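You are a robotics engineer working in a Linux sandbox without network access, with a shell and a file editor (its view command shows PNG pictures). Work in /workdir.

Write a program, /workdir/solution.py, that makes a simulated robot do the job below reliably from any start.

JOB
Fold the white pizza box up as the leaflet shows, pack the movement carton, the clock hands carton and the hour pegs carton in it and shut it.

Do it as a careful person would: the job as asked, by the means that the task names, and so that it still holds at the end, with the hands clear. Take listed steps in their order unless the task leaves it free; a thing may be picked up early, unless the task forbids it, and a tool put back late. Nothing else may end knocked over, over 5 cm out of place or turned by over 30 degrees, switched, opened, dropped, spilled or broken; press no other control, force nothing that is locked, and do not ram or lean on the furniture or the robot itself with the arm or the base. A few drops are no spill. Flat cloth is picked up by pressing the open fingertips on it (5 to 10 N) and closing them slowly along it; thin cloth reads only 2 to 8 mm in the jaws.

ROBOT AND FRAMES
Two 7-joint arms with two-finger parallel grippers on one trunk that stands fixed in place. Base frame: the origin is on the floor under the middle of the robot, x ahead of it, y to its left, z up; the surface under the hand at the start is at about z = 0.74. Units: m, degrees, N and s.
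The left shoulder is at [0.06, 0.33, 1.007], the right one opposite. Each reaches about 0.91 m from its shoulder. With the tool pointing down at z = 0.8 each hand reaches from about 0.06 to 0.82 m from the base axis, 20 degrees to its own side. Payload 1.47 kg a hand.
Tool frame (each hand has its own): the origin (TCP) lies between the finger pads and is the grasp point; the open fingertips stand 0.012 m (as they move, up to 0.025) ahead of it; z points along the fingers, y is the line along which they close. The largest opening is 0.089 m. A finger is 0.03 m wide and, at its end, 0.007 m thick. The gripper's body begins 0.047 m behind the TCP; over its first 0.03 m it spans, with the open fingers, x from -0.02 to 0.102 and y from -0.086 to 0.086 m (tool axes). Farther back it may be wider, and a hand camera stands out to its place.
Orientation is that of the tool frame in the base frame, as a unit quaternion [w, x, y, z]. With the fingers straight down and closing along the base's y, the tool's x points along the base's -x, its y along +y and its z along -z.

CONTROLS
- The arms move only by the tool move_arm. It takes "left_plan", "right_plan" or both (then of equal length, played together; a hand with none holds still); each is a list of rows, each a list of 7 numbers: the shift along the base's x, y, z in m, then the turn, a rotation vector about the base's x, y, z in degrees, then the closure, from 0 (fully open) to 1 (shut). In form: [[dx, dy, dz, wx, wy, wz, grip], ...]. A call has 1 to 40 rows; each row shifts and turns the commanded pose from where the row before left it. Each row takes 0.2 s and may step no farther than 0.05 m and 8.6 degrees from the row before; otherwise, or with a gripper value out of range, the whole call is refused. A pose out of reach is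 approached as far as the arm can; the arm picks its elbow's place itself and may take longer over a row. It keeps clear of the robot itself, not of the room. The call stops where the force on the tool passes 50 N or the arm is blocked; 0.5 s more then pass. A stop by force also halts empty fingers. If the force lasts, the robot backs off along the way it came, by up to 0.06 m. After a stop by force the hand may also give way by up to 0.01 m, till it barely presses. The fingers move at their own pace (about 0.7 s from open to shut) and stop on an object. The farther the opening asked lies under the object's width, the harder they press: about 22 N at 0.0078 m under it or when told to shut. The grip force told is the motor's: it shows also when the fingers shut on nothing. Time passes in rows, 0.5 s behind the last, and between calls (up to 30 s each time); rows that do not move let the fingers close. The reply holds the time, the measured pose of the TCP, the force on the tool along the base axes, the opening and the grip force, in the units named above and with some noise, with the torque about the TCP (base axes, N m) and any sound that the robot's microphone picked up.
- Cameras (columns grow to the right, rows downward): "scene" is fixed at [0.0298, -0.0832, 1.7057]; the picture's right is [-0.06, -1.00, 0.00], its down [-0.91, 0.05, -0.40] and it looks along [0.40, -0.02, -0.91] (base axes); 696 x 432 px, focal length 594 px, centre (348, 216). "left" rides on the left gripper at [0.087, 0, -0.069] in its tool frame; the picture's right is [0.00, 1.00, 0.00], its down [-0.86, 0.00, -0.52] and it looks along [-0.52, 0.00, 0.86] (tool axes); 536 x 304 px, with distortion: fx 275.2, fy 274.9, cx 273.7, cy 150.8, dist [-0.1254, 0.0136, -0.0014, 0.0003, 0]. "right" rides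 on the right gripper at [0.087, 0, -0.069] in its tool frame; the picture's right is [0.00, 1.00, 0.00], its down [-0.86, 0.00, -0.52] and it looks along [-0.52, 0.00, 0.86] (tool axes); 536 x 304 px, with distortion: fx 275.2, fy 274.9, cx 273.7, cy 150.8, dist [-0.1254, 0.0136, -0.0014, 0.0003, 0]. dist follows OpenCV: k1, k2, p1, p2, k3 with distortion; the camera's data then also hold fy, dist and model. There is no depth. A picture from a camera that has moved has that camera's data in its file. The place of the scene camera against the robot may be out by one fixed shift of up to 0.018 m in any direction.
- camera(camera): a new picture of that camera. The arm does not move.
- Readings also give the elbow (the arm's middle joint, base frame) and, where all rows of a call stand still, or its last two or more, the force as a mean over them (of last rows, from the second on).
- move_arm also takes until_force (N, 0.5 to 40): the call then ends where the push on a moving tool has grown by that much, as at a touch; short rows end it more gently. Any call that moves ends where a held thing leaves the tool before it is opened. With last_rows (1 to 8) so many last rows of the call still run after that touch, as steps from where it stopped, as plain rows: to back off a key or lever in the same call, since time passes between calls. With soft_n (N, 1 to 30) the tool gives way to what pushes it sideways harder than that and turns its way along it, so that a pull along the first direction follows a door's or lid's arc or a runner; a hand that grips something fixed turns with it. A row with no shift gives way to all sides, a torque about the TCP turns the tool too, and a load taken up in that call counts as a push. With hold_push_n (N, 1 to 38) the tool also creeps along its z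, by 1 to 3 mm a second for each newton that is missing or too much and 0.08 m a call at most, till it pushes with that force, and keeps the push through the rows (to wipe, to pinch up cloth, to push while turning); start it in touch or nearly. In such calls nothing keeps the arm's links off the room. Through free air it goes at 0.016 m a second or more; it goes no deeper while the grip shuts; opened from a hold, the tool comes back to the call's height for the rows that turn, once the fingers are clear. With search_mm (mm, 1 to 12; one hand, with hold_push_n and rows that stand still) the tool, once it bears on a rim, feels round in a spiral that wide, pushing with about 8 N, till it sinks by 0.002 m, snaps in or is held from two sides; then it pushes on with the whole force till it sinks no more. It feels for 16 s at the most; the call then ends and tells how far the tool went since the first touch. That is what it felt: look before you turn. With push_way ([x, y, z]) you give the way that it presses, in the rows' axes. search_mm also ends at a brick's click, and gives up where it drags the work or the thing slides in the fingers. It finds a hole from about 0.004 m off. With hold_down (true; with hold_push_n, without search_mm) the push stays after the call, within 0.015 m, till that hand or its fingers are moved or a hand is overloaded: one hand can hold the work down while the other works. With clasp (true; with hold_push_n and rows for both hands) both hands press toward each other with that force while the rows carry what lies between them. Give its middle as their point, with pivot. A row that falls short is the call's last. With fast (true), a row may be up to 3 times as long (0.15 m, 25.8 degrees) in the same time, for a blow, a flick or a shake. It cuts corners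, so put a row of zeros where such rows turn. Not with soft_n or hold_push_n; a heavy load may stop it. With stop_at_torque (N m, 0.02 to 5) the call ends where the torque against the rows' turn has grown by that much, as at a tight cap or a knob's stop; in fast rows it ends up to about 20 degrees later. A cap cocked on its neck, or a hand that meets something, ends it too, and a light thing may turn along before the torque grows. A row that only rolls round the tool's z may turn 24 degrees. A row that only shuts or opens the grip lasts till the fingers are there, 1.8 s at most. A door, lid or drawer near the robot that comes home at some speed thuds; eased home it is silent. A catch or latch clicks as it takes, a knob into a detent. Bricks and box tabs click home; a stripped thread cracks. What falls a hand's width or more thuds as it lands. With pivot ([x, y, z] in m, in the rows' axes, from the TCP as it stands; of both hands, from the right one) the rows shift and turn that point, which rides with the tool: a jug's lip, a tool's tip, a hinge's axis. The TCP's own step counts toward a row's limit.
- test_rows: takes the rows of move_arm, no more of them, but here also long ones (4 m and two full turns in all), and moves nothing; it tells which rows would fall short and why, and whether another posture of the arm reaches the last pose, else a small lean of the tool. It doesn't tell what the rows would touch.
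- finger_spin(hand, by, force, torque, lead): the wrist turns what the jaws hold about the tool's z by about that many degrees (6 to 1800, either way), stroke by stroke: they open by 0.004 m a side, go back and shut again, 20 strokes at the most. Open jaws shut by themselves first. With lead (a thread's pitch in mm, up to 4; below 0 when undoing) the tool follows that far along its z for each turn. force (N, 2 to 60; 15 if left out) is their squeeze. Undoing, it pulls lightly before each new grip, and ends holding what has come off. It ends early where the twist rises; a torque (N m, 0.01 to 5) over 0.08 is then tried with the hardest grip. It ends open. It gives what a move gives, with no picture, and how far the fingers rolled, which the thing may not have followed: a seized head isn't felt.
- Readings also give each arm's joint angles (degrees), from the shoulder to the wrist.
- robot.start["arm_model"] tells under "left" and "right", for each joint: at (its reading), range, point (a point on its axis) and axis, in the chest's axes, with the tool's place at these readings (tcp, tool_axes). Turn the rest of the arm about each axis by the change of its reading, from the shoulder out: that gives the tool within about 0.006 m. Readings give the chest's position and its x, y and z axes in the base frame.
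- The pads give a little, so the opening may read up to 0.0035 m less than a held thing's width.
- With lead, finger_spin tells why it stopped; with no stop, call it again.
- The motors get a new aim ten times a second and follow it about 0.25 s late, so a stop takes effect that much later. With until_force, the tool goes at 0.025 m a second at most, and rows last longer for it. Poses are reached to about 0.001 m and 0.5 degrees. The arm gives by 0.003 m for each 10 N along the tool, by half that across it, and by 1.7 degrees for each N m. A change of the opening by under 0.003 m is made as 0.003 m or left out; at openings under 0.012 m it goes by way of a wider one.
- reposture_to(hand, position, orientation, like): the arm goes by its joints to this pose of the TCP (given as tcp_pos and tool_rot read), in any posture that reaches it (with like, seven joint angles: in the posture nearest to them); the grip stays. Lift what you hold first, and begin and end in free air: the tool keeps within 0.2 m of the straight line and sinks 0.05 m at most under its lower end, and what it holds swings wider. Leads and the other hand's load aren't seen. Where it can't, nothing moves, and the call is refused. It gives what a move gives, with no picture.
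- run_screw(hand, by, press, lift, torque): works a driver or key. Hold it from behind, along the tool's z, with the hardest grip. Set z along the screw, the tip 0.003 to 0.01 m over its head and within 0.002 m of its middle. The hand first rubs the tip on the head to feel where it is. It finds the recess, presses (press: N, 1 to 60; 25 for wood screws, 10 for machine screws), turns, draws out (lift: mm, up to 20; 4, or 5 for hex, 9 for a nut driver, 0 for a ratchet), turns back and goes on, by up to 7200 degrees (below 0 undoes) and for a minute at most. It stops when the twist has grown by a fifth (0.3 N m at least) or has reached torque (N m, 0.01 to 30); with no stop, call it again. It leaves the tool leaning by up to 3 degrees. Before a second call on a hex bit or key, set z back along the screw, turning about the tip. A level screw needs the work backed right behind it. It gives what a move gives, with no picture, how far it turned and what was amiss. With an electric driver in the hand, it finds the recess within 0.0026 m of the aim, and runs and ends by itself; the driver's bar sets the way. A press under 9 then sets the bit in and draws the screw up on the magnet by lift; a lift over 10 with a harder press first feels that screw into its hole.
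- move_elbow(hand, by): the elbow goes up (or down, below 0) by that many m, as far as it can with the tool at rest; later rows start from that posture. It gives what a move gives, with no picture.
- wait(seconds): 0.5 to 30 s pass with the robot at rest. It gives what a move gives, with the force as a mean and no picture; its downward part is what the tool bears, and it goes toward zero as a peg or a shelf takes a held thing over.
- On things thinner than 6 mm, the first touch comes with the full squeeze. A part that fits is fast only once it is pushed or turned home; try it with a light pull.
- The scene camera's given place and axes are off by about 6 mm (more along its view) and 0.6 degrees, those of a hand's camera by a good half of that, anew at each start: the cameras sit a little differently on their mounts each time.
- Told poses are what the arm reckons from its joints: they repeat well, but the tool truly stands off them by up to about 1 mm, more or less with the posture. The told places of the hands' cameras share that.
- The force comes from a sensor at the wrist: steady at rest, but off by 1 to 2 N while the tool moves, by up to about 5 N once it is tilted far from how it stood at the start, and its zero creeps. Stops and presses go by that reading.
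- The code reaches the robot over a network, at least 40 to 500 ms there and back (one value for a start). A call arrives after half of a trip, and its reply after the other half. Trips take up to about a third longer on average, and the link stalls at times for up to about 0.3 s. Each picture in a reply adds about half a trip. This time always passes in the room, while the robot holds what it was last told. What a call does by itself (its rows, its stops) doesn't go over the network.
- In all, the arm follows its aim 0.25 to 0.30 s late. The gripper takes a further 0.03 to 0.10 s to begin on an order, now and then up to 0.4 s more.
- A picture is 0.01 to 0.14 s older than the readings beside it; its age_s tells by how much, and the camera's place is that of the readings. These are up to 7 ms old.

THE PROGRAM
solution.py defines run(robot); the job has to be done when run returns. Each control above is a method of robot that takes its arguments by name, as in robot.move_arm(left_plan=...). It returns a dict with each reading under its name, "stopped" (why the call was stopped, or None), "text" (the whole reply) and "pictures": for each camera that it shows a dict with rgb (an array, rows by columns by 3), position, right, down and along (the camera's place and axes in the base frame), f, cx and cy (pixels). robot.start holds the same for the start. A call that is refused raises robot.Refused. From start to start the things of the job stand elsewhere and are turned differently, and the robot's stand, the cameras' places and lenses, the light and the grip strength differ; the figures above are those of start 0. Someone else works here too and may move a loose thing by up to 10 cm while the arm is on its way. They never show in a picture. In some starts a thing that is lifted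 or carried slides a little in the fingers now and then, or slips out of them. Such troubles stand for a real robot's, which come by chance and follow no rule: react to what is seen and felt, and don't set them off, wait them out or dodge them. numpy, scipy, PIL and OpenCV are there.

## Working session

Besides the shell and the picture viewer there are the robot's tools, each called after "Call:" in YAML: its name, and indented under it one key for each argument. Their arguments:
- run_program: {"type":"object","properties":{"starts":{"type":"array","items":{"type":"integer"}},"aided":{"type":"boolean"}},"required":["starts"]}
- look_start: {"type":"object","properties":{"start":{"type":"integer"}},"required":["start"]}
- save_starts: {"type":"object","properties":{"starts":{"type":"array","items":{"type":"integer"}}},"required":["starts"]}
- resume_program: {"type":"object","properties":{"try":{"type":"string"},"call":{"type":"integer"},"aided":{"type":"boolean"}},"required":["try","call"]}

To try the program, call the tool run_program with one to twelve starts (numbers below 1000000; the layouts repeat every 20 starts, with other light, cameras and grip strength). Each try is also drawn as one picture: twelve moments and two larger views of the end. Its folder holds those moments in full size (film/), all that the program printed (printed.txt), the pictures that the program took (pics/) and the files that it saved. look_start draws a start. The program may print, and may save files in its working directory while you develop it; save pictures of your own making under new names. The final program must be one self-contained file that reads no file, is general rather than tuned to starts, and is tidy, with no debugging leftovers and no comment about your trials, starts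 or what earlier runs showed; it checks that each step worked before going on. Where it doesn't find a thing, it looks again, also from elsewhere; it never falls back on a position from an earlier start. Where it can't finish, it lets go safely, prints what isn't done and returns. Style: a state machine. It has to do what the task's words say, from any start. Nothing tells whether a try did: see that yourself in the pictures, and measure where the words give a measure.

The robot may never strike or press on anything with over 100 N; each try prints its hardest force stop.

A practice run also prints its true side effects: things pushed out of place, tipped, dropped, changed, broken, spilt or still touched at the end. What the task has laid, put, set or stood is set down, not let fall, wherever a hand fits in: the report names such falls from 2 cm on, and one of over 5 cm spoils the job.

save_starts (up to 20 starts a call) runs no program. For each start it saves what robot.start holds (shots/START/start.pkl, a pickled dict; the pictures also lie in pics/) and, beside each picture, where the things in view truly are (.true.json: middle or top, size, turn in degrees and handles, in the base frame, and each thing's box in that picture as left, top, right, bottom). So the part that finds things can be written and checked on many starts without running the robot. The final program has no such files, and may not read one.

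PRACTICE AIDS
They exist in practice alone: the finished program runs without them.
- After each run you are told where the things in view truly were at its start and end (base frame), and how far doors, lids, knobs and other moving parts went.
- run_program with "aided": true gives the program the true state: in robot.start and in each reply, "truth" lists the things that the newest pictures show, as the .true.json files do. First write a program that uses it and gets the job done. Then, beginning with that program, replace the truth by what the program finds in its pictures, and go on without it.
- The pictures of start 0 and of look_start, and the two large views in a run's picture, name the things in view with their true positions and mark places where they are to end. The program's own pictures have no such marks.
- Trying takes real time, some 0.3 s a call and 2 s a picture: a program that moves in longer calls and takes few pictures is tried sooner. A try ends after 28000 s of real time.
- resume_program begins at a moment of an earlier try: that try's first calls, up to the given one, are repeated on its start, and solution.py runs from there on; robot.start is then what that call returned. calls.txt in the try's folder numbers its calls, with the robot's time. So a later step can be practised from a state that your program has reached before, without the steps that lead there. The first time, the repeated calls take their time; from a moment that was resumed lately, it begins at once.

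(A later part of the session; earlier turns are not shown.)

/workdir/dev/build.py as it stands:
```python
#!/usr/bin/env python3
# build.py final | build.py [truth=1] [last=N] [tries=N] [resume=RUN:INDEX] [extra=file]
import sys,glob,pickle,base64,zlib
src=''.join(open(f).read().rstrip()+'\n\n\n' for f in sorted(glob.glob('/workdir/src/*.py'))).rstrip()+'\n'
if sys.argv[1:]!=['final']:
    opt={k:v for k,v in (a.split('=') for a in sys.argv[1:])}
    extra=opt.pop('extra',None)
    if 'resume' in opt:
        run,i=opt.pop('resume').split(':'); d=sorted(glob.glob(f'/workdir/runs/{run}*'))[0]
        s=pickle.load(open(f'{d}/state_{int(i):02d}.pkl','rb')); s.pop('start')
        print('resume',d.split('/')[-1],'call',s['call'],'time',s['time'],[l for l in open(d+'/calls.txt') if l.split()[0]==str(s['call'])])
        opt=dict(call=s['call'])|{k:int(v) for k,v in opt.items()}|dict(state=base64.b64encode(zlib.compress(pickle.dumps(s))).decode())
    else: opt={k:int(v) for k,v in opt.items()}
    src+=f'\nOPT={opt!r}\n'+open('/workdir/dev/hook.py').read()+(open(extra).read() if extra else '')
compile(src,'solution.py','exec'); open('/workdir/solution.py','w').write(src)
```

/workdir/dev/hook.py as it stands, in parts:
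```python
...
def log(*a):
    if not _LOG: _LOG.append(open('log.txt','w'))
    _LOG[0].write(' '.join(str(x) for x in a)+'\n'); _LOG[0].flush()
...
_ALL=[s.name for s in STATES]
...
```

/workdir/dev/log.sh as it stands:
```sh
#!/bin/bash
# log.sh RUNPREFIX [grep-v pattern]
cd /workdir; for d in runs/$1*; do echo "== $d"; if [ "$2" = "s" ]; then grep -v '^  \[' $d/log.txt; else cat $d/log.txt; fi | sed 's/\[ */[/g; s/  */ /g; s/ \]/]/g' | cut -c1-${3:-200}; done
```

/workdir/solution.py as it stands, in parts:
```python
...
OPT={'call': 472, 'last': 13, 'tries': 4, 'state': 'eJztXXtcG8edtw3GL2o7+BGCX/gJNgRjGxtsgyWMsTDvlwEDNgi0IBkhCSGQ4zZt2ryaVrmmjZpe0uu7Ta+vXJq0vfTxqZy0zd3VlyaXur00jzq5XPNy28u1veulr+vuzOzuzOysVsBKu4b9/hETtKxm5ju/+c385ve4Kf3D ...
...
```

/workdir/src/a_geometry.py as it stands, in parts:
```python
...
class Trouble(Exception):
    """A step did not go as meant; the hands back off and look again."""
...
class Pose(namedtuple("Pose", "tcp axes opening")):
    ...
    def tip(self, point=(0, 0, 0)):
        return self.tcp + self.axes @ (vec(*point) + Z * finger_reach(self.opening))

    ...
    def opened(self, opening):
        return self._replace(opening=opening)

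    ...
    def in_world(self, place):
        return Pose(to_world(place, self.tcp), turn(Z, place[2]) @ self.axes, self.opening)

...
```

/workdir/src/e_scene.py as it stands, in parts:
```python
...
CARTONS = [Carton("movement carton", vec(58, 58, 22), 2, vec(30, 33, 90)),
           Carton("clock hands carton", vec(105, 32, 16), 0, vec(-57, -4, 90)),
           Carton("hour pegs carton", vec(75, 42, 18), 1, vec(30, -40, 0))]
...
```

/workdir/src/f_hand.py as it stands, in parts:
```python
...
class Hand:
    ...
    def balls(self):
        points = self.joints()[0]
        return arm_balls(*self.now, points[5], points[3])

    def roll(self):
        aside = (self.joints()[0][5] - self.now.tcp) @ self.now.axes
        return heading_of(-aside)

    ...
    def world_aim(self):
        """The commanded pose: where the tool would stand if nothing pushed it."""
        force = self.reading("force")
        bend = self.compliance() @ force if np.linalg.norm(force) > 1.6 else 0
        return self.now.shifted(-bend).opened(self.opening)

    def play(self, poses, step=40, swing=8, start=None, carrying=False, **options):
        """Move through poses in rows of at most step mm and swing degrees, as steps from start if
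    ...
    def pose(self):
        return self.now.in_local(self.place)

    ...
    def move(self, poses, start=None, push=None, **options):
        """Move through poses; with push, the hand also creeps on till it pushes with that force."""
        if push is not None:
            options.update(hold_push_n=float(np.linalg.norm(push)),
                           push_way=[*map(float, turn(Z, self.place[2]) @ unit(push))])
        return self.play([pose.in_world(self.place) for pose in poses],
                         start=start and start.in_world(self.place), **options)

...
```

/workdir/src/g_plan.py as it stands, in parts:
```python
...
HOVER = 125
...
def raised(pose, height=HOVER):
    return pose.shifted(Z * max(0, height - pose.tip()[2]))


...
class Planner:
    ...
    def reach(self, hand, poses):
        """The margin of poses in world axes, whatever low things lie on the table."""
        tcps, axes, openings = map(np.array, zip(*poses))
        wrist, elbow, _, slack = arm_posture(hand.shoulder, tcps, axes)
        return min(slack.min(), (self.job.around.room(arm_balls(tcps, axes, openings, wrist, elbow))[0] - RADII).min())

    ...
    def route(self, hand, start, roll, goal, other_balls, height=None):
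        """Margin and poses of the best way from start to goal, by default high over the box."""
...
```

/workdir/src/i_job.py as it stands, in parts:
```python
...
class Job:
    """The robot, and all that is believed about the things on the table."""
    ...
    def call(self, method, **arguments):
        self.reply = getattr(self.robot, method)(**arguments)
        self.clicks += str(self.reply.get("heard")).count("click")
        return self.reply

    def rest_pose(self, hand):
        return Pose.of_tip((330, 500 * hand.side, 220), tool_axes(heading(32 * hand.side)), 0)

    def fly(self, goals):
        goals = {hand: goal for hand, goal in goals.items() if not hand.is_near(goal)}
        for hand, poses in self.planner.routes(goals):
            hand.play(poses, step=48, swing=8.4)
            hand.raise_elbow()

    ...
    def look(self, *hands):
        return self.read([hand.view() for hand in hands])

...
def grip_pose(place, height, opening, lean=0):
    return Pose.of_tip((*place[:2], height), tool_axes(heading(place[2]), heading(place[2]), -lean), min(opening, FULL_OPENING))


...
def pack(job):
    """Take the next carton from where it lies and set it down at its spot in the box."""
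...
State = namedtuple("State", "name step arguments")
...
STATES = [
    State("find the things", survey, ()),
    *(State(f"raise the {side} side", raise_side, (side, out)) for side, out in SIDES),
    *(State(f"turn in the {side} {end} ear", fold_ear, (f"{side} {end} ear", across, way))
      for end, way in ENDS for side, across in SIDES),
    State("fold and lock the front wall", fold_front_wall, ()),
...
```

Call:
resume_program:
  try: "089_start58"
  call: 472
  aided: true

```text
start 58: the program ran to its end; ended at 990 s after 54 calls; force stops 0; side effects: none; picture: runs/090_start58/film.png
truly, at the start (base frame, m): white pizza box middle [0.429, -0.141, 0.741], turned 177.0 degrees; movement carton middle [0.358, 0.19, 0.763], turned -90.0 degrees; white pizza box inside top [0.429, -0.143, 0.743], turned 177.0 degrees; clock hands carton middle [0.443, 0.19, 0.76], turned -90.0 degrees; hour pegs carton middle [0.518, 0.19, 0.761], turned -90.0 degrees; order goods board middle [0.438, 0.19, 0.746], turned -90.0 degrees; white pizza box inner wall middle [0.438, 0.03, 0.741], turned to 0.0 degrees (shut 90.0, open 0.0); white pizza box front wall middle [0.435, -0.025, 0.741], turned to -0.0 degrees (shut 90.0, open 0.0); white pizza box left side middle [0.55, -0.148, 0.741], turned to 0.0 degrees (shut 90.0, open 0.0); white pizza box back wall middle [0.423, -0.257, 0.741], turned to -0.0 degrees (shut 90.0, open 0.0); white pizza box wall top middle [0.437, 0.003, 0.741], turned to -0.0 degrees (shut 90.0, open 0.0); white pizza box right side middle [0.308, -0.135, 0.741], turned to 0.0 degrees (shut 90.0, open 0.0); white pizza box left front ear middle [0.556, -0.03, 0.741], turned to -0.0 degrees (shut 90.0, open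 0.0); white pizza box left back ear middle [0.544, -0.263, 0.741], turned to 0.0 degrees (shut 90.0, open 0.0); white pizza box right front ear middle [0.314, -0.018, 0.741], turned to -0.0 degrees (shut 90.0, open 0.0); box folding leaflet middle [0.708, -0.217, 0.873], turned -94.0 degrees
truly, at the end (base frame, m): white pizza box middle [0.479, -0.044, 0.741], turned 164.0 degrees; movement carton middle [0.516, -0.02, 0.754], turned -106.0 degrees; white pizza box inside top [0.478, -0.046, 0.743], turned 164.0 degrees; clock hands carton middle [0.423, -0.032, 0.751], turned 74.0 degrees; hour pegs carton middle [0.498, -0.09, 0.752], turned 164.0 degrees; white pizza box left back ear middle [0.52, -0.149, 0.766], turned to 87.6 degrees (shut 90.0, open 0.0); white pizza box left side middle [0.572, -0.071, 0.766], turned to 89.5 degrees (shut 90.0, open 0.0); white pizza box wall top middle [0.503, 0.041, 0.79], turned to 90.9 degrees (shut 90.0, open 0.0); white pizza box right back ear middle [0.387, -0.112, 0.766], turned to 85.2 degrees (shut 90.0, open 0.0); white pizza box back wall middle [0.446, -0.156, 0.742], turned to 0.0 degrees (shut 90.0, open 0.0); white pizza box inner wall middle [0.502, 0.037, 0.766], turned to 88.2 degrees (shut 90.0, open 0.0); white pizza box left front ear middle [0.568, 0.022, 0.766], turned to 89.6 degrees (shut 90.0, open 0.0); white pizza box front wall middle [0.504, 0.044, 0.766], turned to 89.4 degrees (shut 90.0, open 0.0); white pizza box right side middle [0.386, -0.017, 0.766], turned to 89.7 degrees (shut 90.0, open 0.0); white pizza box left lid wing middle [0.501, -0.291, 0.76], turned to 97.0 degrees (shut 90.0, open 0.0); white pizza box lid middle [0.416, -0.263, 0.742], turned to -0.0 degrees (shut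 90.0, open 0.0)
truly, parts that move: white pizza box inner wall turns from 90 (shut) to 0 (open) degrees: 0 at the start, 0 to 110 on the way, 88.2 at the end; white pizza box front wall turns from 90 (shut) to 0 (open) degrees: -0 at the start, -0 to 90.5 on the way, 89.4 at the end; white pizza box left side turns from 90 (shut) to 0 (open) degrees: 0 at the start, 0 to 149.2 on the way, 89.5 at the end; white pizza box back wall turns from 90 (shut) to 0 (open) degrees: -0 at the start, -0.2 to 0.1 on the way, 0 at the end; white pizza box wall top turns from 90 (shut) to 0 (open) degrees: -0 at the start, -0 to 97.9 on the way, 90.9 at the end; white pizza box right side turns from 90 (shut) to 0 (open) degrees: 0 at the start, 0 to 148.8 on the way, 89.7 at the end; white pizza box left front ear turns from 90 (shut) to 0 (open) degrees: -0 at the start, -39.6 to 150.8 on the way, 89.6 at the end; white pizza box left back ear turns from 90 (shut) to 0 (open) degrees: 0 at the start, -39.5 to 154.9 on the way, 87.6 at the end
The box is folded, packed and shut.
```

```bash
cd /workdir; dev/log.sh 090 x 190 | grep -v raise_elbow | head -48
```

```text
== runs/090_start58
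STATE 12 pack the second carton try 1 call 472 t 0 09:49:15
 LOOK 487 seen 0.88 moved [0.2 -3.5 0.8] err 0.8 0.2 0.10 wt 76/91 iw 103/88
 CARTON 487 clock [444. 65. 105.] floor 9 h 16 misfit 1.6 true [430. 81. 48.] -99.0 55
 CARTON 487 hour [519. 190. 91.] floor 14 h 18 misfit 0.7 true [518. 190. 21.] -90.0 0
 ASKEW 487 6 clock [431. 80. 48.] yaw 81 tilt 55 h 16 misfit 0.5 true [430. 81. 48.] -99.0 55
 ASKEW 493 9 clock [431. 81. 49.] yaw 80 tilt 54 h 16 misfit 0.6 true [430. 81. 48.] -99.0 55
 ASKEW 493 9 hour [519. 189. 22.] yaw 91 tilt 1 h 18 misfit 0.7 true [518. 190. 21.] -90.0 0
 PLAN margin 24 box [479.5 -43.7 -16.] work left cam90 lean0@-180 [-57. -4. 6.] hold - 0.0s
 LOOK 497 seen 0.97 moved [0. 0. -0.] err 1.1 0.3 0.16 wt 76/91 iw 103/88
 ASKEW 499 1 clock [431. 83. 55.] yaw 79 tilt 58 h 16 misfit 0.4 true [430. 81. 48.] -99.0 55
 [500] 939 take_askew_carton l[-84.8 149.7 111.3] F[-1.2 -0.4 -0.6] w50
 [501] 944 take_askew_carton l[-81.2 102.7 46.4] F[-0.8 -0.3 -0.6] w50
 [502] 946 take_askew_carton l[-81.3 103. 48.2] F[-1.1 -0.4 -0.8] w32
 [503] 952 carry l[-55.7 -6.7 97.1] F[-0.4 -0.5 -0.6] w32
 [504] 954 carry l[-57.7 -6.9 40.2] F[-0.4 -0.4 -0.5] w32
 [505] 956 carry l[-57.2 -7.7 26.6] F[-0.2 -0.3 -0.5] w32 STOP touch
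 [506] 958 pack l[-57.1 -7.7 27.7] F[-0.2 -0.2 -0.4] w44
 [507] 959 pack l[-57.9 -7. 125.6] F[-0.2 -0.6 -0.4] w44
 LOOK 508 seen 0.99 moved [0.3 0.1 0.] err 1.4 0.4 0.16 wt 76/91 iw 103/88
 CARTON 508 clock [424. -33. 74.] floor 2 h 16 misfit 0.3 true [423. -32. 11.] 74.0 0
 DONE 508
STATE 13 pack the third carton try 1 call 508 t 959 09:50:40
 PLAN margin 24 box [479.8 -43.6 -16.] work left cam0 lean0@-180 [30. -40. 6.] hold - 0.0s
 LOOK 511 seen 0.60 moved [-0.3 -0.6 -0.2] err 1.2 -0.2 -0.01 wt 76/91 iw 103/88
 CARTON 514 hour [519. 190. 90.] floor 14 h 18 misfit 0.6 true [518. 190. 21.] -90.0 0
 CARTON 514 hour [519. 190. 90.] floor 14 h 18 misfit 0.6 true [518. 190. 21.] -90.0 0
 [515] 972 take_carton l[-27. 237.2 61.] F[-0.5 -0.5 -0.7] w58
 [516] 975 take_carton l[-27. 237. 12.4] F[-0.2 -0.9 0.3] w58 STOP touch
 CARTON 517 hour [519. 190. 89.] floor 14 h 18 misfit 0.8 true [518. 190. 21.] -90.0 0
 [518] 977 take_carton l[-27.3 235.8 15.2] F[-0.4 -0.4 -0.3] w42
 [519] 981 carry l[30.6 -40.9 67.6] F[-0.4 -0.5 -0.6] w42
 CARTON 520 hour [495. -91. 164.] floor 64 h 18 misfit 0.7 true [496. -91. 73.] 164.0 1
 [521] 982 carry l[32.6 -40.2 68.7] F[-0.3 -0.5 -0.6] w42
 [522] 985 carry l[33.1 -39.9 21.] F[-0.4 -0.4 -0.6] w42
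 [523] 987 carry l[32.3 -39.8 6.2] F[-0.2 -0.4 -0.2] w42 STOP touch
 [524] 988 pack l[32.3 -39.8 7.9] F[-0.1 -0.3 -0.5] w54
 [525] 990 pack l[32.6 -39.8 125.7] F[-0.3 -0.5 0.1] w54
 LOOK 526 seen 0.59 moved [0.1 -0.1 0.] err 1.3 -0.3 -0.01 wt 76/91 iw 103/88
 CARTON 526 hour [496. -89. 164.] floor -3 h 18 misfit 1.0 true [498. -90. 12.] 164.0 0
 DONE 526
PRINT The box is folded, packed and shut.
```

```bash
cd /workdir; cat > dev/x_drop.py <<'E'
_carry=carry; DROP=[]
def carry(job,pick,goal,hang=0):
    if not DROP: return _carry(job,pick,goal,hang)
    x,y,yaw=DROP.pop(); hand=pick.hand; other=next(o for o in job.hands if o is not hand)
    goals=[grip_pose((x,y,yaw+k),68,pick.width-3).in_world(job.box.place) for k in (0,180)]
    goal=max(goals,key=lambda g: job.planner.reach(hand,[g]))
    hand.play(job.planner.route(hand,hand.world_aim(),hand.roll(),goal,other.balls(),68)[1],carrying=True)
    hand.play([goal.opened(min(pick.width+25,88))]*3); job.call('wait',seconds=1.5)
    raise Trouble(f'DROPPED at {x} {y} {yaw}')
def drop_state(name,where):
    def step(job):
        if job.tries==1:
            if name in job.packed: job.packed.remove(name)
            DROP[:]=[where]
        return pack(job)
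    return step
SC=OPT.get('sc',0)
LISTS=[[(0,[(0,78,0),(0,103,10),(-82,72,20)]),(1,[(-40,78,90),(-72,66,45),(-20,93,0),(20,45,60)]),(2,[(0,78,90),(-20,101,0),(-30,10,30)])],
       [(0,[(-88,0,0),(-105,30,25),(30,86,35)]),(1,[(-85,10,10),(-30,103,70),(-30,86,20),(-100,80,60)]),(2,[(-85,70,45),(40,104,60),(50,70,80),(-90,0,90)])]]
_ji2=Job.__init__
def _j3(self,robot):
    _ji2(self,robot)
    STATES[:]=[State(_ALL[11+k],drop_state(CARTONS[k].name,w),()) for k,ws in LISTS[SC] for w in ws]
Job.__init__=_j3
E
python3 dev/build.py resume=089_start52:11 tries=6 extra=dev/x_drop.py
```

```text
resume 089_start52 call 394 time 817.7 ['394 817.7 s move_arm\n']
```

Call:
resume_program:
  try: "089_start52"
  call: 394
  aided: true

```text
start 52: the program ran to its end; ended at 1745 s after 460 calls; force stops 0; side effects: none; picture: runs/091_start52/film.png
truly, at the start (base frame, m): white pizza box middle [0.428, -0.166, 0.741], turned 179.0 degrees; movement carton middle [0.358, 0.14, 0.763], turned -90.0 degrees; white pizza box inside top [0.428, -0.168, 0.743], turned 179.0 degrees; clock hands carton middle [0.443, 0.14, 0.76], turned -90.0 degrees; hour pegs carton middle [0.518, 0.14, 0.761], turned -90.0 degrees; order goods board middle [0.438, 0.14, 0.746], turned -90.0 degrees; white pizza box left back ear middle [0.548, -0.283, 0.741], turned to 0.0 degrees (shut 90.0, open 0.0); box folding leaflet middle [0.74, -0.172, 0.873], turned -86.0 degrees; white pizza box left lid wing middle [0.537, -0.398, 0.741], turned to 0.0 degrees (shut 90.0, open 0.0); green cloth middle [0.532, 0.429, 0.757], its own corners [[0.491, 0.544, 0.741], [0.52, 0.452, 0.74], [0.648, 0.333, 0.741], [0.468, 0.392, 0.741]], 25% lying open; white pizza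 box left side middle [0.55, -0.167, 0.741], turned to 0.0 degrees (shut 90.0, open 0.0); white pizza box back wall middle [0.427, -0.282, 0.741], turned to -0.0 degrees (shut 90.0, open 0.0); white pizza box inner wall middle [0.43, 0.005, 0.741], turned to 0.0 degrees (shut 90.0, open 0.0); white pizza box lid middle [0.426, -0.393, 0.741], turned to 0.0 degrees (shut 90.0, open 0.0); white pizza box wall top middle [0.43, -0.022, 0.741], turned to -0.0 degrees (shut 90.0, open 0.0); white pizza box front wall middle [0.43, -0.05, 0.741], turned to -0.0 degrees (shut 90.0, open 0.0)
truly, at the end (base frame, m): white pizza box middle [0.45, -0.156, 0.741], turned -179.0 degrees; movement carton middle [0.478, -0.121, 0.754], turned 91.0 degrees; white pizza box inside top [0.45, -0.158, 0.743], turned -179.0 degrees; clock hands carton middle [0.393, -0.162, 0.751], turned 91.0 degrees; hour pegs carton middle [0.48, -0.195, 0.752], turned 1.0 degrees; white pizza box right side middle [0.353, -0.158, 0.766], turned to 89.5 degrees (shut 90.0, open 0.0); white pizza box wall top middle [0.448, -0.068, 0.79], turned to 93.0 degrees (shut 90.0, open 0.0); white pizza box right back ear middle [0.383, -0.247, 0.766], turned to 86.7 degrees (shut 90.0, open 0.0); white pizza box right front ear middle [0.381, -0.069, 0.766], turned to 89.6 degrees (shut 90.0, open 0.0); white pizza box inner wall middle [0.448, -0.071, 0.766], turned to 86.2 degrees (shut 90.0, open 0.0); white pizza box front wall middle [0.448, -0.064, 0.766], turned to 89.4 degrees (shut 90.0, open 0.0); white pizza box back wall middle [0.452, -0.272, 0.741], turned to 0.0 degrees (shut 90.0, open 0.0); white pizza box left back ear middle [0.521, -0.244, 0.766], turned to 87.9 degrees (shut 90.0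, open 0.0); white pizza box left side middle [0.547, -0.154, 0.766], turned to 89.5 degrees (shut 90.0, open 0.0); white pizza box right lid wing middle [0.365, -0.388, 0.76], turned to 97.0 degrees (shut 90.0, open 0.0); white pizza box lid flap middle [0.456, -0.481, 0.758], turned to 54.9 degrees (shut 90.0, open 0.0)
truly, parts that move: white pizza box left back ear turns from 90 (shut) to 0 (open) degrees: 0 at the start, -46 to 154.4 on the way, 87.9 at the end; white pizza box left lid wing turns from 90 (shut) to 0 (open) degrees: 0 at the start, 0 to 167.9 on the way, 98.7 at the end; white pizza box left side turns from 90 (shut) to 0 (open) degrees: 0 at the start, 0 to 150.5 on the way, 89.5 at the end; white pizza box back wall turns from 90 (shut) to 0 (open) degrees: -0 at the start, -0.2 to 0.1 on the way, 0 at the end; white pizza box inner wall turns from 90 (shut) to 0 (open) degrees: 0 at the start, 0 to 110.7 on the way, 86.2 at the end; white pizza box lid turns from 90 (shut) to 0 (open) degrees: 0 at the start, 0 to 3.8 on the way, -0 at the end; white pizza box wall top turns from 90 (shut) to 0 (open) degrees: -0 at the start, -0 to 97.2 on the way, 93 at the end; white pizza box front wall turns from 90 (shut) to 0 (open) degrees: -0 at the start, -0 to 90.6 on the way, 89.4 at the end
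pack the first carton: DROPPED at 0 78 0
pack the first carton: DROPPED at 0 103 10
pack the first carton: the fingers did not get down beside the movement carton
pack the first carton: DROPPED at -82 72 20
pack the second carton: DROPPED at -40 78 90
pack the second carton: the fingers did not get down beside the clock hands carton
pack the second carton: the fingers did not get down beside the clock hands carton
pack the second carton: the fingers did not get down beside the clock hands carton
pack the second carton: DROPPED at -72 66 45
pack the second carton: the fingers did not get down beside the clock hands carton
pack the second carton: the fingers did not get down beside the clock hands carton
pack the second carton: the fingers did not get down beside the clock hands carton
pack the second carton: the fingers did not get down beside the clock hands carton
pack the second carton: the fingers did not get down beside the clock hands carton
pack the second carton: the fingers did not get down beside the clock hands carton
Not done: pack the second carton, pack the second carton, pack the third carton, pack the third carton, pack the third carton
```

```bash
cd /workdir; dev/log.sh 091 x 150 | grep -vE 'raise_elbow|LOOK|PLAN|\] [0-9]+ (carry|pack|retreat)|FAILED|DONE' | awk '/STATE 11/{c="movem"} /STATE 12/{c="clock"} /STATE 13/{c="hour"} !/CARTON|ASKEW/ || $0~c' | sed 's/pack the .* carton//' | cut -c1-130 | head -120
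```

```text
== runs/091_start52
STATE 11  try 1 call 394 t 0 11:29:21
 CARTON 401 movem [358. 140. 0.] floor 11 h 22 misfit 0.5 true [358. 140. 23.] -90.0 0
 CARTON 401 movem [358. 140. 0.] floor 11 h 22 misfit 0.5 true [358. 140. 23.] -90.0 0
 [402] 835 take_carton l[-100.9 300.6 60.4] F[-0.3 0.7 0.4] w74
 [403] 838 take_carton l[-100.1 300. 12.5] F[0.2 0.7 1.5] w74 STOP touch
 CARTON 404 movem [358. 140. -0.] floor 11 h 22 misfit 1.1 true [358. 140. 23.] -90.0 0
 [405] 841 take_carton l[-100.5 300. 15.3] F[-0.3 0.2 0.2] w58
PRINT : DROPPED at 0 78 0
STATE 11  try 2 call 409 t 850 11:29:45
 CARTON 426 movem [460. -135. 180.] floor -2 h 22 misfit 2.0 true [458. -138. 14.] 90.0 180
 ASKEW 426 6 movem [456. -139. 21.] yaw 1 tilt 12 h 22 misfit 0.9 true [458. -138. 14.] 90.0 180
 CARTON 439 movem [459. -137. 180.] floor 1 h 22 misfit 1.8 true [458. -138. 14.] 90.0 180
 CARTON 439 movem [459. -137. 180.] floor 1 h 22 misfit 1.8 true [458. -138. 14.] 90.0 180
 [440] 921 take_carton l[0.3 21.3 60.1] F[-0.1 0.4 0.4] w74
 [441] 925 take_carton l[0.2 20.4 3.4] F[-0.1 0.2 1.5] w74 STOP touch
 CARTON 442 movem [459. -137. -0.] floor 2 h 22 misfit 2.3 true [458. -138. 14.] 90.0 180
 [443] 928 take_carton l[1.1 22.7 6.9] F[0.1 -0.7 1.8] w58
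 CARTON 445 movem [487. -125. 89.] floor 65 h 22 misfit 2.0 true [487. -126. 76.] 180.0 180
 CARTON 451 movem [487. -126. 90.] floor 1 h 22 misfit 1.6 true [487. -127. 14.] -180.0 180
STATE 11  try 1 call 451 t 941 11:31:00
 CARTON 457 movem [487. -126. 90.] floor 1 h 22 misfit 1.7 true [487. -127. 14.] -180.0 180
 CARTON 457 movem [487. -126. 90.] floor 1 h 22 misfit 1.7 true [487. -127. 14.] -180.0 180
 [458] 955 take_carton l[28.6 32.8 59.8] F[0. 0.1 0.2] w74
 [459] 959 take_carton l[28.3 32.5 3.3] F[0.1 0.1 1.4] w74 STOP touch
 CARTON 460 movem [487. -127. 90.] floor 3 h 22 misfit 2.2 true [487. -127. 14.] -180.0 180
 [461] 962 take_carton l[29.2 31.2 6.1] F[-0.2 0. 1.] w58
PRINT : DROPPED at 0 103 10
STATE 11  try 2 call 465 t 971 11:31:23
 CARTON 480 movem None true [434. 6. 11.] 107.0 0
 ASKEW 480 6 movem [435. 6. 12.] yaw 16 tilt 6 h 22 misfit 1.0 true [434. 6. 11.] 107.0 0
 ASKEW 486 9 movem [434. 6. 11.] yaw 107 tilt 3 h 22 misfit 1.1 true [434. 6. 11.] 107.0 0
 CARTON 492 movem [436. 7. 17.] floor -4 h 22 misfit 0.9 true [434. 6. 11.] 107.0 0
 CARTON 492 movem [436. 7. 17.] floor -4 h 22 misfit 0.9 true [434. 6. 11.] 107.0 0
 [493] 1036 take_carton l[-21.3 166.3 59.2] F[0. 0.5 0.6] w74
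 [494] 1040 take_carton l[-21.9 166. 0.1] F[0.3 0.2 1.5] w74 STOP touch
 CARTON 495 movem [435. 7. 17.] floor -1 h 22 misfit 1.0 true [434. 6. 11.] 107.0 0
 [496] 1043 take_carton l[-22.7 165.7 2.8] F[0.2 0.4 0.8] w58
 CARTON 498 movem [487. -124. 0.] floor 65 h 22 misfit 0.8 true [486. -125. 76.] 90.0 0
 CARTON 504 movem [489. -124. 1.] floor 2 h 22 misfit 0.4 true [487. -124. 14.] 91.0 0
STATE 11  try 1 call 504 t 1056 11:32:35
 CARTON 510 movem [485. -125. 1.] floor -1 h 22 misfit 1.0 true [487. -124. 14.] 91.0 0
 CARTON 510 movem [485. -125. 1.] floor -1 h 22 misfit 1.0 true [487. -124. 14.] 91.0 0
 [511] 1070 take_carton l[25.6 33.1 61.1] F[0.3 0.3 1.3] w74
 [512] 1072 take_carton l[25.9 33.3 42.4] F[0.5 0.5 1.5] w74 STOP touch
 CARTON 514 movem [485. -124. 1.] floor -1 h 22 misfit 1.0 true [487. -124. 14.] 91.0 0
PRINT 
STATE 11  try 2 call 514 t 1074 11:32:49
 CARTON 520 movem [487. -123. 91.] floor 2 h 22 misfit 0.6 true [487. -124. 14.] 91.0 0
 CARTON 520 movem [487. -123. 91.] floor 2 h 22 misfit 0.6 true [487. -124. 14.] 91.0 0
 [521] 1090 take_carton l[28. 35.4 60.3] F[0.2 0.7 1.] w74
 [522] 1094 take_carton l[28.9 35.3 3.] F[-0.2 0.4 1.7] w74 STOP touch
 CARTON 523 movem [487. -123. 91.] floor 3 h 22 misfit 0.9 true [487. -124. 14.] 91.0 0
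 [524] 1097 take_carton l[28.6 34.8 7.4] F[0.5 -0.1 2.1] w58
PRINT : DROPPED at -82 72 20
STATE 11  try 3 call 528 t 1106 11:33:15
 CARTON 542 movem [381. -83. 19.] floor 36 h 22 misfit 2.1 true [377. -86. 62.] -160.0 2
 ASKEW 542 6 movem [378. -86. 60.] yaw 20 tilt 1 h 22 misfit 0.7 true [377. -86. 62.] -160.0 2
 ASKEW 549 9 movem [378. -86. 60.] yaw 20 tilt 1 h 22 misfit 0.8 true [377. -86. 62.] -160.0 2
 ASKEW 556 1 movem [377. -85. 59.] yaw 20 tilt 4 h 22 misfit 0.6 true [377. -86. 62.] -160.0 2
 [557] 1166 take_askew_carton l[-80.5 73.2 86.7] F[0. 0.1 0.9] w74
 [558] 1169 take_askew_carton l[-79.8 73.3 56.4] F[0.1 0.5 0.8] w74
 [559] 1171 take_askew_carton l[-79.8 73.1 58.4] F[0.3 -0.1 1.7] w58
 CARTON 565 movem [488. -121. 1.] floor 2 h 22 misfit 0.3 true [487. -122. 14.] 91.0 0
STATE 12  try 1 call 565 t 1184 11:34:18
 CARTON 570 clock [444. 139. 90.] floor 10 h 16 misfit 0.4 true [443. 140. 20.] -90.0 0
 CARTON 570 clock [444. 139. 90.] floor 10 h 16 misfit 0.4 true [443. 140. 20.] -90.0 0
 [571] 1198 take_carton l[-12. 296.2 59.6] F[-0.4 -0.1 0.8] w48
 [572] 1202 take_carton l[-12.3 296.1 12.1] F[0.1 0.4 1.5] w48 STOP touch
 CARTON 573 clock [444. 140. 90.] floor 12 h 16 misfit 0.6 true [443. 140. 20.] -90.0 0
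 [574] 1205 take_carton l[-11.1 297.1 14.6] F[-0.1 0.5 1.4] w32
PRINT : DROPPED at -40 78 90
STATE 12  try 2 call 578 t 1216 11:34:40
 CARTON 596 clock [416. -80. 75.] floor 45 h 16 misfit 2.8 true [416. -84. 49.] 91.0 51
 ASKEW 596 6 clock [417. -84. 49.] yaw 92 tilt 52 h 16 misfit 0.6 true [416. -84. 49.] 91.0 51
 ASKEW 602 9 clock [417. -83. 48.] yaw 91 tilt 52 h 16 misfit 0.6 true [416. -84. 49.] 91.0 51
 ASKEW 608 1 clock [417. -83. 50.] yaw 91 tilt 53 h 16 misfit 0.4 true [416. -84. 49.] 91.0 51
 [609] 1277 take_askew_carton r[-39.7 29.8 109.] F[0.6 -1.2 -1.2] w48
 [610] 1282 take_askew_carton r[-41.4 74.5 45.] F[0.6 -0.9 -0.7] w48
 [611] 1284 take_askew_carton r[-41.6 74. 45.5] F[0.7 -1. -1.2] w32
 CARTON 617 clock [402. -162. 91.] floor -1 h 16 misfit 0.4 true [401. -162. 11.] 91.0 0
STATE 12  try 1 call 617 t 1295 11:35:38
 CARTON 624 clock [402. -161. 91.] floor 1 h 16 misfit 0.5 true [401. -162. 11.] 91.0 0
 CARTON 624 clock [402. -161. 91.] floor 1 h 16 misfit 0.5 true [401. -162. 11.] 91.0 0
 [625] 1311 take_carton l[-56.5 -4.8 60.] F[0. 0.6 1.7] w48
 [626] 1315 take_carton l[-56.4 -4.5 8.9] F[0. 0.4 1.2] w48 STOP touch
 CARTON 628 clock [400. -161. 91.] floor 1 h 16 misfit 0.5 true [400. -162. 11.] 91.0 0
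PRINT 
STATE 12  try 2 call 628 t 1318 11:35:54
 CARTON 633 clock [400. -161. 91.] floor 1 h 16 misfit 0.6 true [400. -162. 11.] 91.0 0
 CARTON 633 clock [400. -161. 91.] floor 1 h 16 misfit 0.6 true [400. -162. 11.] 91.0 0
 [634] 1325 take_carton l[-57.8 -3.4 59.9] F[-0.1 0.2 1.6] w48
 [635] 1327 take_carton l[-58. -4. 42.5] F[-0.2 0.7 2.1] w48 STOP touch
 CARTON 637 clock [400. -161. 91.] floor 1 h 16 misfit 0.5 true [400. -162. 11.] 91.0 0
PRINT 
STATE 12  try 3 call 637 t 1329 11:36:02
 CARTON 652 clock [402. -167. 91.] floor -2 h 16 misfit 0.7 true [400. -162. 11.] 91.0 0
 ASKEW 652 6 clock [400. -162. 13.] yaw 92 tilt 4 h 16 misfit 0.5 true [400. -162. 11.] 91.0 0
 CARTON 658 clock [400. -161. 91.] floor 1 h 16 misfit 0.5 true [400. -162. 11.] 91.0 0
 CARTON 658 clock [400. -161. 91.] floor 1 h 16 misfit 0.5 true [400. -162. 11.] 91.0 0
 [659] 1373 take_carton l[-57.2 -3.9 59.8] F[0.4 0.4 1.3] w48
 [660] 1377 take_carton l[-56.8 -4. 8.9] F[0.5 0.3 1.5] w48 STOP touch
 CARTON 662 clock [398. -161. 91.] floor 1 h 16 misfit 0.6 true [398. -162. 11.] 91.0 0
PRINT 
STATE 12  try 4 call 662 t 1380 11:36:39
 CARTON 677 clock [399. -162. 92.] floor 2 h 16 misfit 0.7 true [398. -162. 11.] 91.0 0
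 ASKEW 677 6 clock [399. -162. 11.] yaw 92 tilt 4 h 16 misfit 0.5 true [398. -162. 11.] 91.0 0
 CARTON 684 clock None true [398. -162. 11.] 91.0 0
 [685] 1430 take_carton l[67.2 297.8 60.3] F[0.2 1. 1.4] w58
 [686] 1433 take_carton l[67.2 295.4 12.3] F[0.3 0.6 2.1] w58 STOP touch
 [688] 1436 take_carton l[66.9 296.4 16.] F[0.1 0.5 1.9] w42
PRINT : DROPPED at -72 66 45
STATE 12  try 5 call 692 t 1449 11:37:29
 CARTON 707 clock [402. -160. 90.] floor -7 h 16 misfit 1.2 true [398. -162. 11.] 91.0 0
 ASKEW 707 6 clock None true [398. -162. 11.] 91.0 0
 [720] 1502 take_askew_carton l[-71.2 67.5 84.2] F[0.2 -0.3 1.7] w89
 [721] 1504 take_askew_carton l[-70.4 67. 54.8] F[0. 0.3 1.6] w89
 [722] 1506 take_askew_carton l[-70.4 66.2 58.3] F[0.4 -0.8 3.7] w74
STATE 12  try 1 call 728 t 1517 11:38:20
 CARTON 733 clock [399. -161. 91.] floor 0 h 16 misfit 0.6 true [398. -162. 11.] 91.0 0
```

```bash
cd /workdir; dev/log.sh 091 x 150 | awk '/try 1 call 728/{p=1} p' | grep -vE 'raise_elbow|CARTON|ASKEW|FAILED|PRINT|retreat' | cut -c1-120 | head -40; grep -h 'take_carton.*STOP' runs/08[349]*/log.txt | sed 's/\[ */[/g; s/  */ /g' | awk '{z=$6; sub(/\]/,"",z); if (z+0>16) print}' | cut -c1-100
```

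```text
STATE 12 pack the second carton try 1 call 728 t 1517 11:38:20
 PLAN margin 24 box [455.5 -156.3 0.8] work left cam-90 lean0@-180 [-57. -4. 6.] hold - 0.0s
 LOOK 731 seen 0.88 moved [-0. -0.3 -0.1] err 0.3 -0.0 0.17 
 [734] 1525 take_carton l[-56.7 -3.9 60.8] F[0.5 -0. 1.2] w48
 [735] 1527 take_carton l[-56.9 -4.4 42.7] F[0.2 0.2 1.] w48 STOP touch
STATE 12 pack the second carton try 2 call 737 t 1529 11:38:29
 PLAN margin 24 box [455.4 -156.6 0.8] work left cam-90 lean0@-180 [-57. -4. 6.] hold - 0.0s
 LOOK 740 seen 0.92 moved [-0.1 0. 0.] err 0.5 -0.2 0.12 
 [743] 1537 take_carton l[-55.7 -3.2 58.8] F[0.4 0.2 1.5] w48
 [744] 1540 take_carton l[-57.6 -3.6 9.8] F[0.4 0.3 1.4] w48 STOP touch
STATE 12 pack the second carton try 3 call 746 t 1543 11:38:39
 LOOK 761 seen 0.95 moved [-1.3 1.1 0.3] err 0.6 1.0 0.18 
 PLAN margin 24 box [454.1 -155.5 1.1] work left cam-90 lean0@-180 [-57. -4. 6.] hold - 0.0s
 LOOK 765 seen 0.86 moved [-0.3 -0.7 -0.1] err 0.3 0.3 0.05 
 [768] 1585 take_carton l[-57. -3.6 59.3] F[0.2 0.6 1.] w48
 [769] 1587 take_carton l[-56.9 -3.5 42.9] F[0.1 0.4 1.8] w48 STOP touch
STATE 12 pack the second carton try 4 call 771 t 1589 11:39:12
 LOOK 786 seen 0.94 moved [0.2 0.5 0.1] err 0.6 0.8 0.18 wt 97/93 iw 91/86
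 PLAN margin 24 box [454.1 -155.7 1.1] work left cam-90 lean0@-180 [-57. -4. 6.] hold - 0.0s
 LOOK 790 seen 0.88 moved [-0.2 -0.6 -0.1] err 0.4 0.2 0.08 wt 97/93 iw 91/86
 [793] 1631 take_carton l[-56.8 -3.5 60.5] F[0.2 0.3 1.] w48
 [794] 1633 take_carton l[-56.8 -4.3 42.7] F[0.2 0.5 2.] w49 STOP touch
STATE 12 pack the second carton try 5 call 796 t 1635 11:39:43
 LOOK 811 seen 0.95 moved [0. -0. 0.1] err 0.4 0.2 0.18 wt 98/93 iw 92/86
 PLAN margin 24 box [453.9 -156.3 1.1] work left cam-90 lean0@-180 [-57. -4. 6.] hold - 0.0s
 LOOK 823 seen 0.99 moved [-0.1 -0.3 -0.1] err 0.4 -0.0 0.12 wt 99/93 iw 92/86
 [826] 1689 take_carton l[-57.1 -3.7 61.1] F[0.1 0.4 1.2] w48
 [827] 1693 take_carton l[-56.4 -4.2 8.6] F[0.1 0.5 1.] w48 STOP touch
STATE 12 pack the second carton try 6 call 829 t 1696 11:40:27
 LOOK 844 seen 0.93 moved [-1.6 1. 0.1] err 0.8 0.7 0.26 wt 98/93 iw 91/86
 PLAN margin 24 box [452.3 -155.5 1.2] work left cam-90 lean0@-180 [-57. -4. 6.] hold - 0.0s
 LOOK 848 seen 0.88 moved [-0.3 -0.3 -0.1] err 0.5 0.4 0.15 wt 98/93 iw 91/86
 [851] 1738 take_carton l[-56.6 -4.3 60.4] F[0. 0.6 0.8] w48
 [852] 1742 take_carton l[-57. -4.5 8.8] F[0.2 0.5 1.3] w48 STOP touch
 [351] 695 take_carton l[154.7 176.6 34.3] F[0.2 -0.4 1.5] w74 STOP touch
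 [367] 721 take_carton l[50.2 326.8 34.1] F[0.4 0.2 0.3] w74 STOP touch
 [416] 795 take_carton l[62.2 280.8 28.1] F[0.2 -0.2 0.5] w48 STOP touch
 [414] 905 take_carton r[-99.3 260.8 29.9] F[0.2 -1.4 0.3] w58 STOP touch
 [442] 830 take_carton l[-180.3 185.4 34.3] F[-0.5 -0.4 -0.1] w74 STOP touch
 [408] 905 take_carton l[132.1 276.8 28. ] F[0.1 0.6 1.3] w48 STOP touch
```

```bash
cd /workdir; dev/log.sh 091 x 150 | grep -B8 '^ \[512\]' | grep PLAN; cat > dev/x_probe.py <<'E'
def probe(job):
    hand=job.hands[0]; job.fly({job.hands[1]:job.rest_pose(job.hands[1])})
    for gap in (30,22,19,16,14,12,10,8):
        for rep in range(2 if gap in (30,14) else 1):
            job.fly({hand:grip_pose((-50,-4,-90),HOVER,48).in_world(job.box.place)}); job.look(hand)
            x=-95+gap+24
            hand.move([grip_pose((x,-4,-90),h,48) for h in (HOVER,60)])
            hand.move([grip_pose((x,-4,-90),-13,48)],step=4,until_force=3)
            log('GAP',gap,hand.pose.tip(),hand.force, {k:v for k,v in job.reply.items() if k=='stopped'})
            hand.move([raised(hand.aim)])
    return True
_ji2=Job.__init__
def _j3(self,robot):
    _ji2(self,robot); STATES[:]=[State(_ALL[11],probe,())]
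Job.__init__=_j3
E
python3 dev/build.py resume=089_start52:11 tries=1 extra=dev/x_probe.py
```

```text
resume 089_start52 call 394 time 817.7 ['394 817.7 s move_arm\n']
```

Call:
resume_program:
  try: "089_start52"
  call: 394
  aided: true

```text
start 52: the program ran to its end; ended at 903 s after 43 calls; force stops 0; side effects: none; picture: runs/092_start52/film.png
truly, at the start (base frame, m): white pizza box middle [0.428, -0.166, 0.741], turned 179.0 degrees; movement carton middle [0.358, 0.14, 0.763], turned -90.0 degrees; white pizza box inside top [0.428, -0.168, 0.743], turned 179.0 degrees; clock hands carton middle [0.443, 0.14, 0.76], turned -90.0 degrees; hour pegs carton middle [0.518, 0.14, 0.761], turned -90.0 degrees; order goods board middle [0.438, 0.14, 0.746], turned -90.0 degrees; white pizza box left back ear middle [0.548, -0.283, 0.741], turned to 0.0 degrees (shut 90.0, open 0.0); box folding leaflet middle [0.74, -0.172, 0.873], turned -86.0 degrees; white pizza box left lid wing middle [0.537, -0.398, 0.741], turned to 0.0 degrees (shut 90.0, open 0.0); green cloth middle [0.532, 0.429, 0.757], its own corners [[0.491, 0.544, 0.741], [0.52, 0.452, 0.74], [0.648, 0.333, 0.741], [0.468, 0.392, 0.741]], 25% lying open; white pizza box left side middle [0.55, -0.167, 0.741], turned to 0.0 degrees (shut 90.0, open 0.0); white pizza box back wall middle [0.427, -0.282, 0.741], turned to -0.0 degrees (shut 90.0, open 0.0); white pizza box inner wall middle [0.43, 0.005, 0.741], turned to 0.0 degrees (shut 90.0, open 0.0); white pizza box lid middle [0.426, -0.393, 0.741], turned to 0.0 degrees (shut 90.0, open 0.0); white pizza box wall top middle [0.43, -0.022, 0.741], turned to -0.0 degrees (shut 90.0, open 0.0); white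 pizza box front wall middle [0.43, -0.05, 0.741], turned to -0.0 degrees (shut 90.0, open 0.0)
truly, at the end (base frame, m): white pizza box middle [0.452, -0.159, 0.742], turned -179.0 degrees; movement carton middle [0.358, 0.14, 0.763], turned -90.0 degrees; white pizza box inside top [0.452, -0.161, 0.743], turned -179.0 degrees; clock hands carton middle [0.443, 0.14, 0.76], turned -90.0 degrees; hour pegs carton middle [0.518, 0.14, 0.761], turned -90.0 degrees; white pizza box right side middle [0.356, -0.16, 0.766], turned to 89.5 degrees (shut 90.0, open 0.0); white pizza box wall top middle [0.451, -0.07, 0.79], turned to 93.0 degrees (shut 90.0, open 0.0); white pizza box right back ear middle [0.385, -0.25, 0.766], turned to 86.8 degrees (shut 90.0, open 0.0); white pizza box right front ear middle [0.383, -0.072, 0.766], turned to 89.6 degrees (shut 90.0, open 0.0); white pizza box inner wall middle [0.451, -0.074, 0.766], turned to 86.2 degrees (shut 90.0, open 0.0); white pizza box front wall middle [0.451, -0.067, 0.766], turned to 89.4 degrees (shut 90.0, open 0.0); white pizza box back wall middle [0.454, -0.275, 0.741], turned to -0.0 degrees (shut 90.0, open 0.0); white pizza box left back ear middle [0.523, -0.247, 0.766], turned to 88.0 degrees (shut 90.0, open 0.0); white pizza box left side middle [0.549, -0.157, 0.766], turned to 89.5 degrees (shut 90.0, open 0.0); white pizza box right lid wing middle [0.366, -0.391, 0.76], turned to 97.0 degrees (shut 90.0, open 0.0); white pizza box lid flap middle [0.458, -0.484, 0.758], turned to 55.0 degrees (shut 90.0, open 0.0)
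truly, parts that move: white pizza box left back ear turns from 90 (shut) to 0 (open) degrees: 0 at the start, 0 to 88 on the way, 88 at the end; white pizza box left lid wing turns from 90 (shut) to 0 (open) degrees: 0 at the start, 0 to 98.7 on the way, 98.7 at the end; white pizza box left side turns from 90 (shut) to 0 (open) degrees: 0 at the start, 0 to 89.6 on the way, 89.5 at the end; white pizza box back wall turns from 90 (shut) to 0 (open) degrees: -0 at the start, -0 to -0 on the way, -0 at the end; white pizza box inner wall turns from 90 (shut) to 0 (open) degrees: 0 at the start, 0 to 86.2 on the way, 86.2 at the end; white pizza box lid turns from 90 (shut) to 0 (open) degrees: 0 at the start, 0 to 0 on the way, -0 at the end; white pizza box wall top turns from 90 (shut) to 0 (open) degrees: -0 at the start, -0 to 93 on the way, 93 at the end; white pizza box front wall turns from 90 (shut) to 0 (open) degrees: -0 at the start, -0 to 89.4 on the way, 89.4 at the end
The box is folded, packed and shut.
```

```bash
cd /workdir; dev/log.sh 092 s 170 | grep -E 'GAP|LOOK|Error|Trace' | cut -c1-150
```

```text
 LOOK 398 seen 0.87 moved [0.2 0.6 0.1] err 1.1 -0.6 0.25 
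GAP 30 [-40.6 -2.9 3.2] [-0.3 0.6 1.1] {'stopped': "stopped in row 17 (left hand): the force on the tool changed by as much as was asked; the commande
 LOOK 402 seen 0.86 moved [0.1 0.1 -0.] err 1.2 -0.2 0.22 
GAP 30 [-41.4 -5.4 3.2] [-0.1 -0.1 1.3] {'stopped': "stopped in row 17 (left hand): the force on the tool changed by as much as was asked; the command
 LOOK 406 seen 0.88 moved [0. 0.1 -0.] err 1.1 0.0 0.11 
GAP 22 [-48.8 -4.3 3.3] [-0.1 0.5 1.1] {'stopped': "stopped in row 17 (left hand): the force on the tool changed by as much as was asked; the commande
 LOOK 410 seen 0.86 moved [0.1 -0.1 -0.] err 1.0 -0.1 0.09 
GAP 19 [-52. -4.8 4.2] [-0.1 0.4 0.3] {'stopped': "stopped in row 17 (left hand): the force on the tool changed by as much as was asked; the commanded
 LOOK 414 seen 0.90 moved [-0.3 0.1 0.1] err 1.4 0.1 -0.00 
GAP 16 [-54.2 -5.2 6.2] [0.1 0.6 0.6] {'stopped': "stopped in row 16 (left hand): the force on the tool changed by as much as was asked; the commanded
 LOOK 418 seen 0.90 moved [-0.3 0.1 0.1] err 1.6 0.0 0.21 
GAP 14 [-56.5 -3.9 8.3] [0. 0.4 0.6] {'stopped': "stopped in row 16 (left hand): the force on the tool changed by as much as was asked; the commanded 
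 LOOK 422 seen 0.94 moved [-0.2 0.1 0.1] err 2.3 -0.4 0.05 
GAP 14 [-55.9 -4.8 7.] [0.1 0.4 0.8] {'stopped': "stopped in row 16 (left hand): the force on the tool changed by as much as was asked; the commanded 
 LOOK 426 seen 0.89 moved [-0.5 0.4 0.1] err 2.9 -0.2 0.05 
GAP 12 [-58.3 -4.5 8.1] [-0.2 0.2 0.3] {'stopped': "stopped in row 16 (left hand): the force on the tool changed by as much as was asked; the commande
 LOOK 430 seen 0.88 moved [-0.6 0.6 0.2] err 3.4 0.1 0.07 ns 85/90
GAP 10 [-60.5 -4.2 9.8] [0.1 0.3 0.4] {'stopped': "stopped in row 15 (left hand): the force on the tool changed by as much as was asked; the commanded
 LOOK 434 seen 0.88 moved [-0.7 0.3 0.2] err 4.3 -0.2 0.08 fs 94/90 ns 84/90
GAP 8 [-62.4 -4.4 42.4] [-0.1 0.6 0.9] {'stopped': "stopped in row 7 (left hand): the force on the tool changed by as much as was asked; the commanded
```

```bash
cd /workdir/dev; export OMP_NUM_THREADS=1 OPENBLAS_NUM_THREADS=1
sed -e "s/    k+=1/    if args[1]=='locked' and (b0.angles['front wall']<80 or tb.angles['back wall']>10): continue\n    k+=1/" -i evallid.py
(python3 evallid.py 089,092,084 locked 3 | tail -8 > /tmp/a.txt; python3 evallid.py 089,084 lid 1 | tail -5 >> /tmp/a.txt) &
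sleep 3; cp ../src/d_vision.py /tmp/d_old.py
OLD='''    doubts = ({name: 3 for name, angle in box.angles.items() if angle}'''
NEW='''    firm = dict.fromkeys(("front wall", "near side", "far side", "near front ear", "far front ear"), 89.5) if box.angles["front wall"] > 80 else {}
    box = box.but(firm)
    doubts = ({name: 3 for name, angle in box.angles.items() if angle and name not in firm}'''
python3 evallid.py 089,092,084 locked 3 "$OLD" "$NEW" | tail -8; python3 evallid.py 089,084 lid 1 "$OLD" "$NEW" | tail -5; wait; echo OLD; cat /tmp/a.txt
```

```text
130 fails 0 undecided 0.0 err [1.09 1.83 2.33] yaw [0.14 0.36 0.68] angle [0.   1.17 2.51] share [0.59 0.69 0.87] 0.5s
089_69/0508 n1 d9 [ 5.6  0.3 -0.1] seen 0.65 lead 20 lid 88/65 back wall 88/90 flap 89/54
089_74/0550 n1 d5 [-1.2 -2.1 -0.1] seen 0.75 lead 8 lid 91/67 back wall 87/90 flap 89/53
084_22/0440 n1 d1 FAILED true share 0.91 of 134
084_4/0459 n1 d2 FAILED true share 0.97 of 139
119 fails 2 undecided 2.0 err [1.14 2.41 3.42] yaw [0.09 0.24 0.47] angle [ 0.64  2.65 20.12] share [0.16 0.75 0.83] 2.4s
OLD
130 fails 0 undecided 0.0 err [1.25 1.96 2.91] yaw [0.12 0.35 0.61] angle [0.   1.01 2.54] share [0.61 0.72 0.87] 0.5s
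089_57/0490 n1 d8 [-6.4 -0.1  0.1] seen 0.74 lead 19 lid 90/66 back wall 87/90 flap 89/56
084_10/0523 n1 d2 [-5.2 -0.9  0.2] seen 0.78 lead 15 lid 86/83 back wall 84/86 flap 90/91
084_4/0459 n1 d2 FAILED true share 0.97 of 139
120 fails 1 undecided 3.0 err [1.47 2.59 5.06] yaw [0.09 0.23 0.36] angle [0.61 2.13 6.89] share [0.2  0.75 0.83] 2.5s
```

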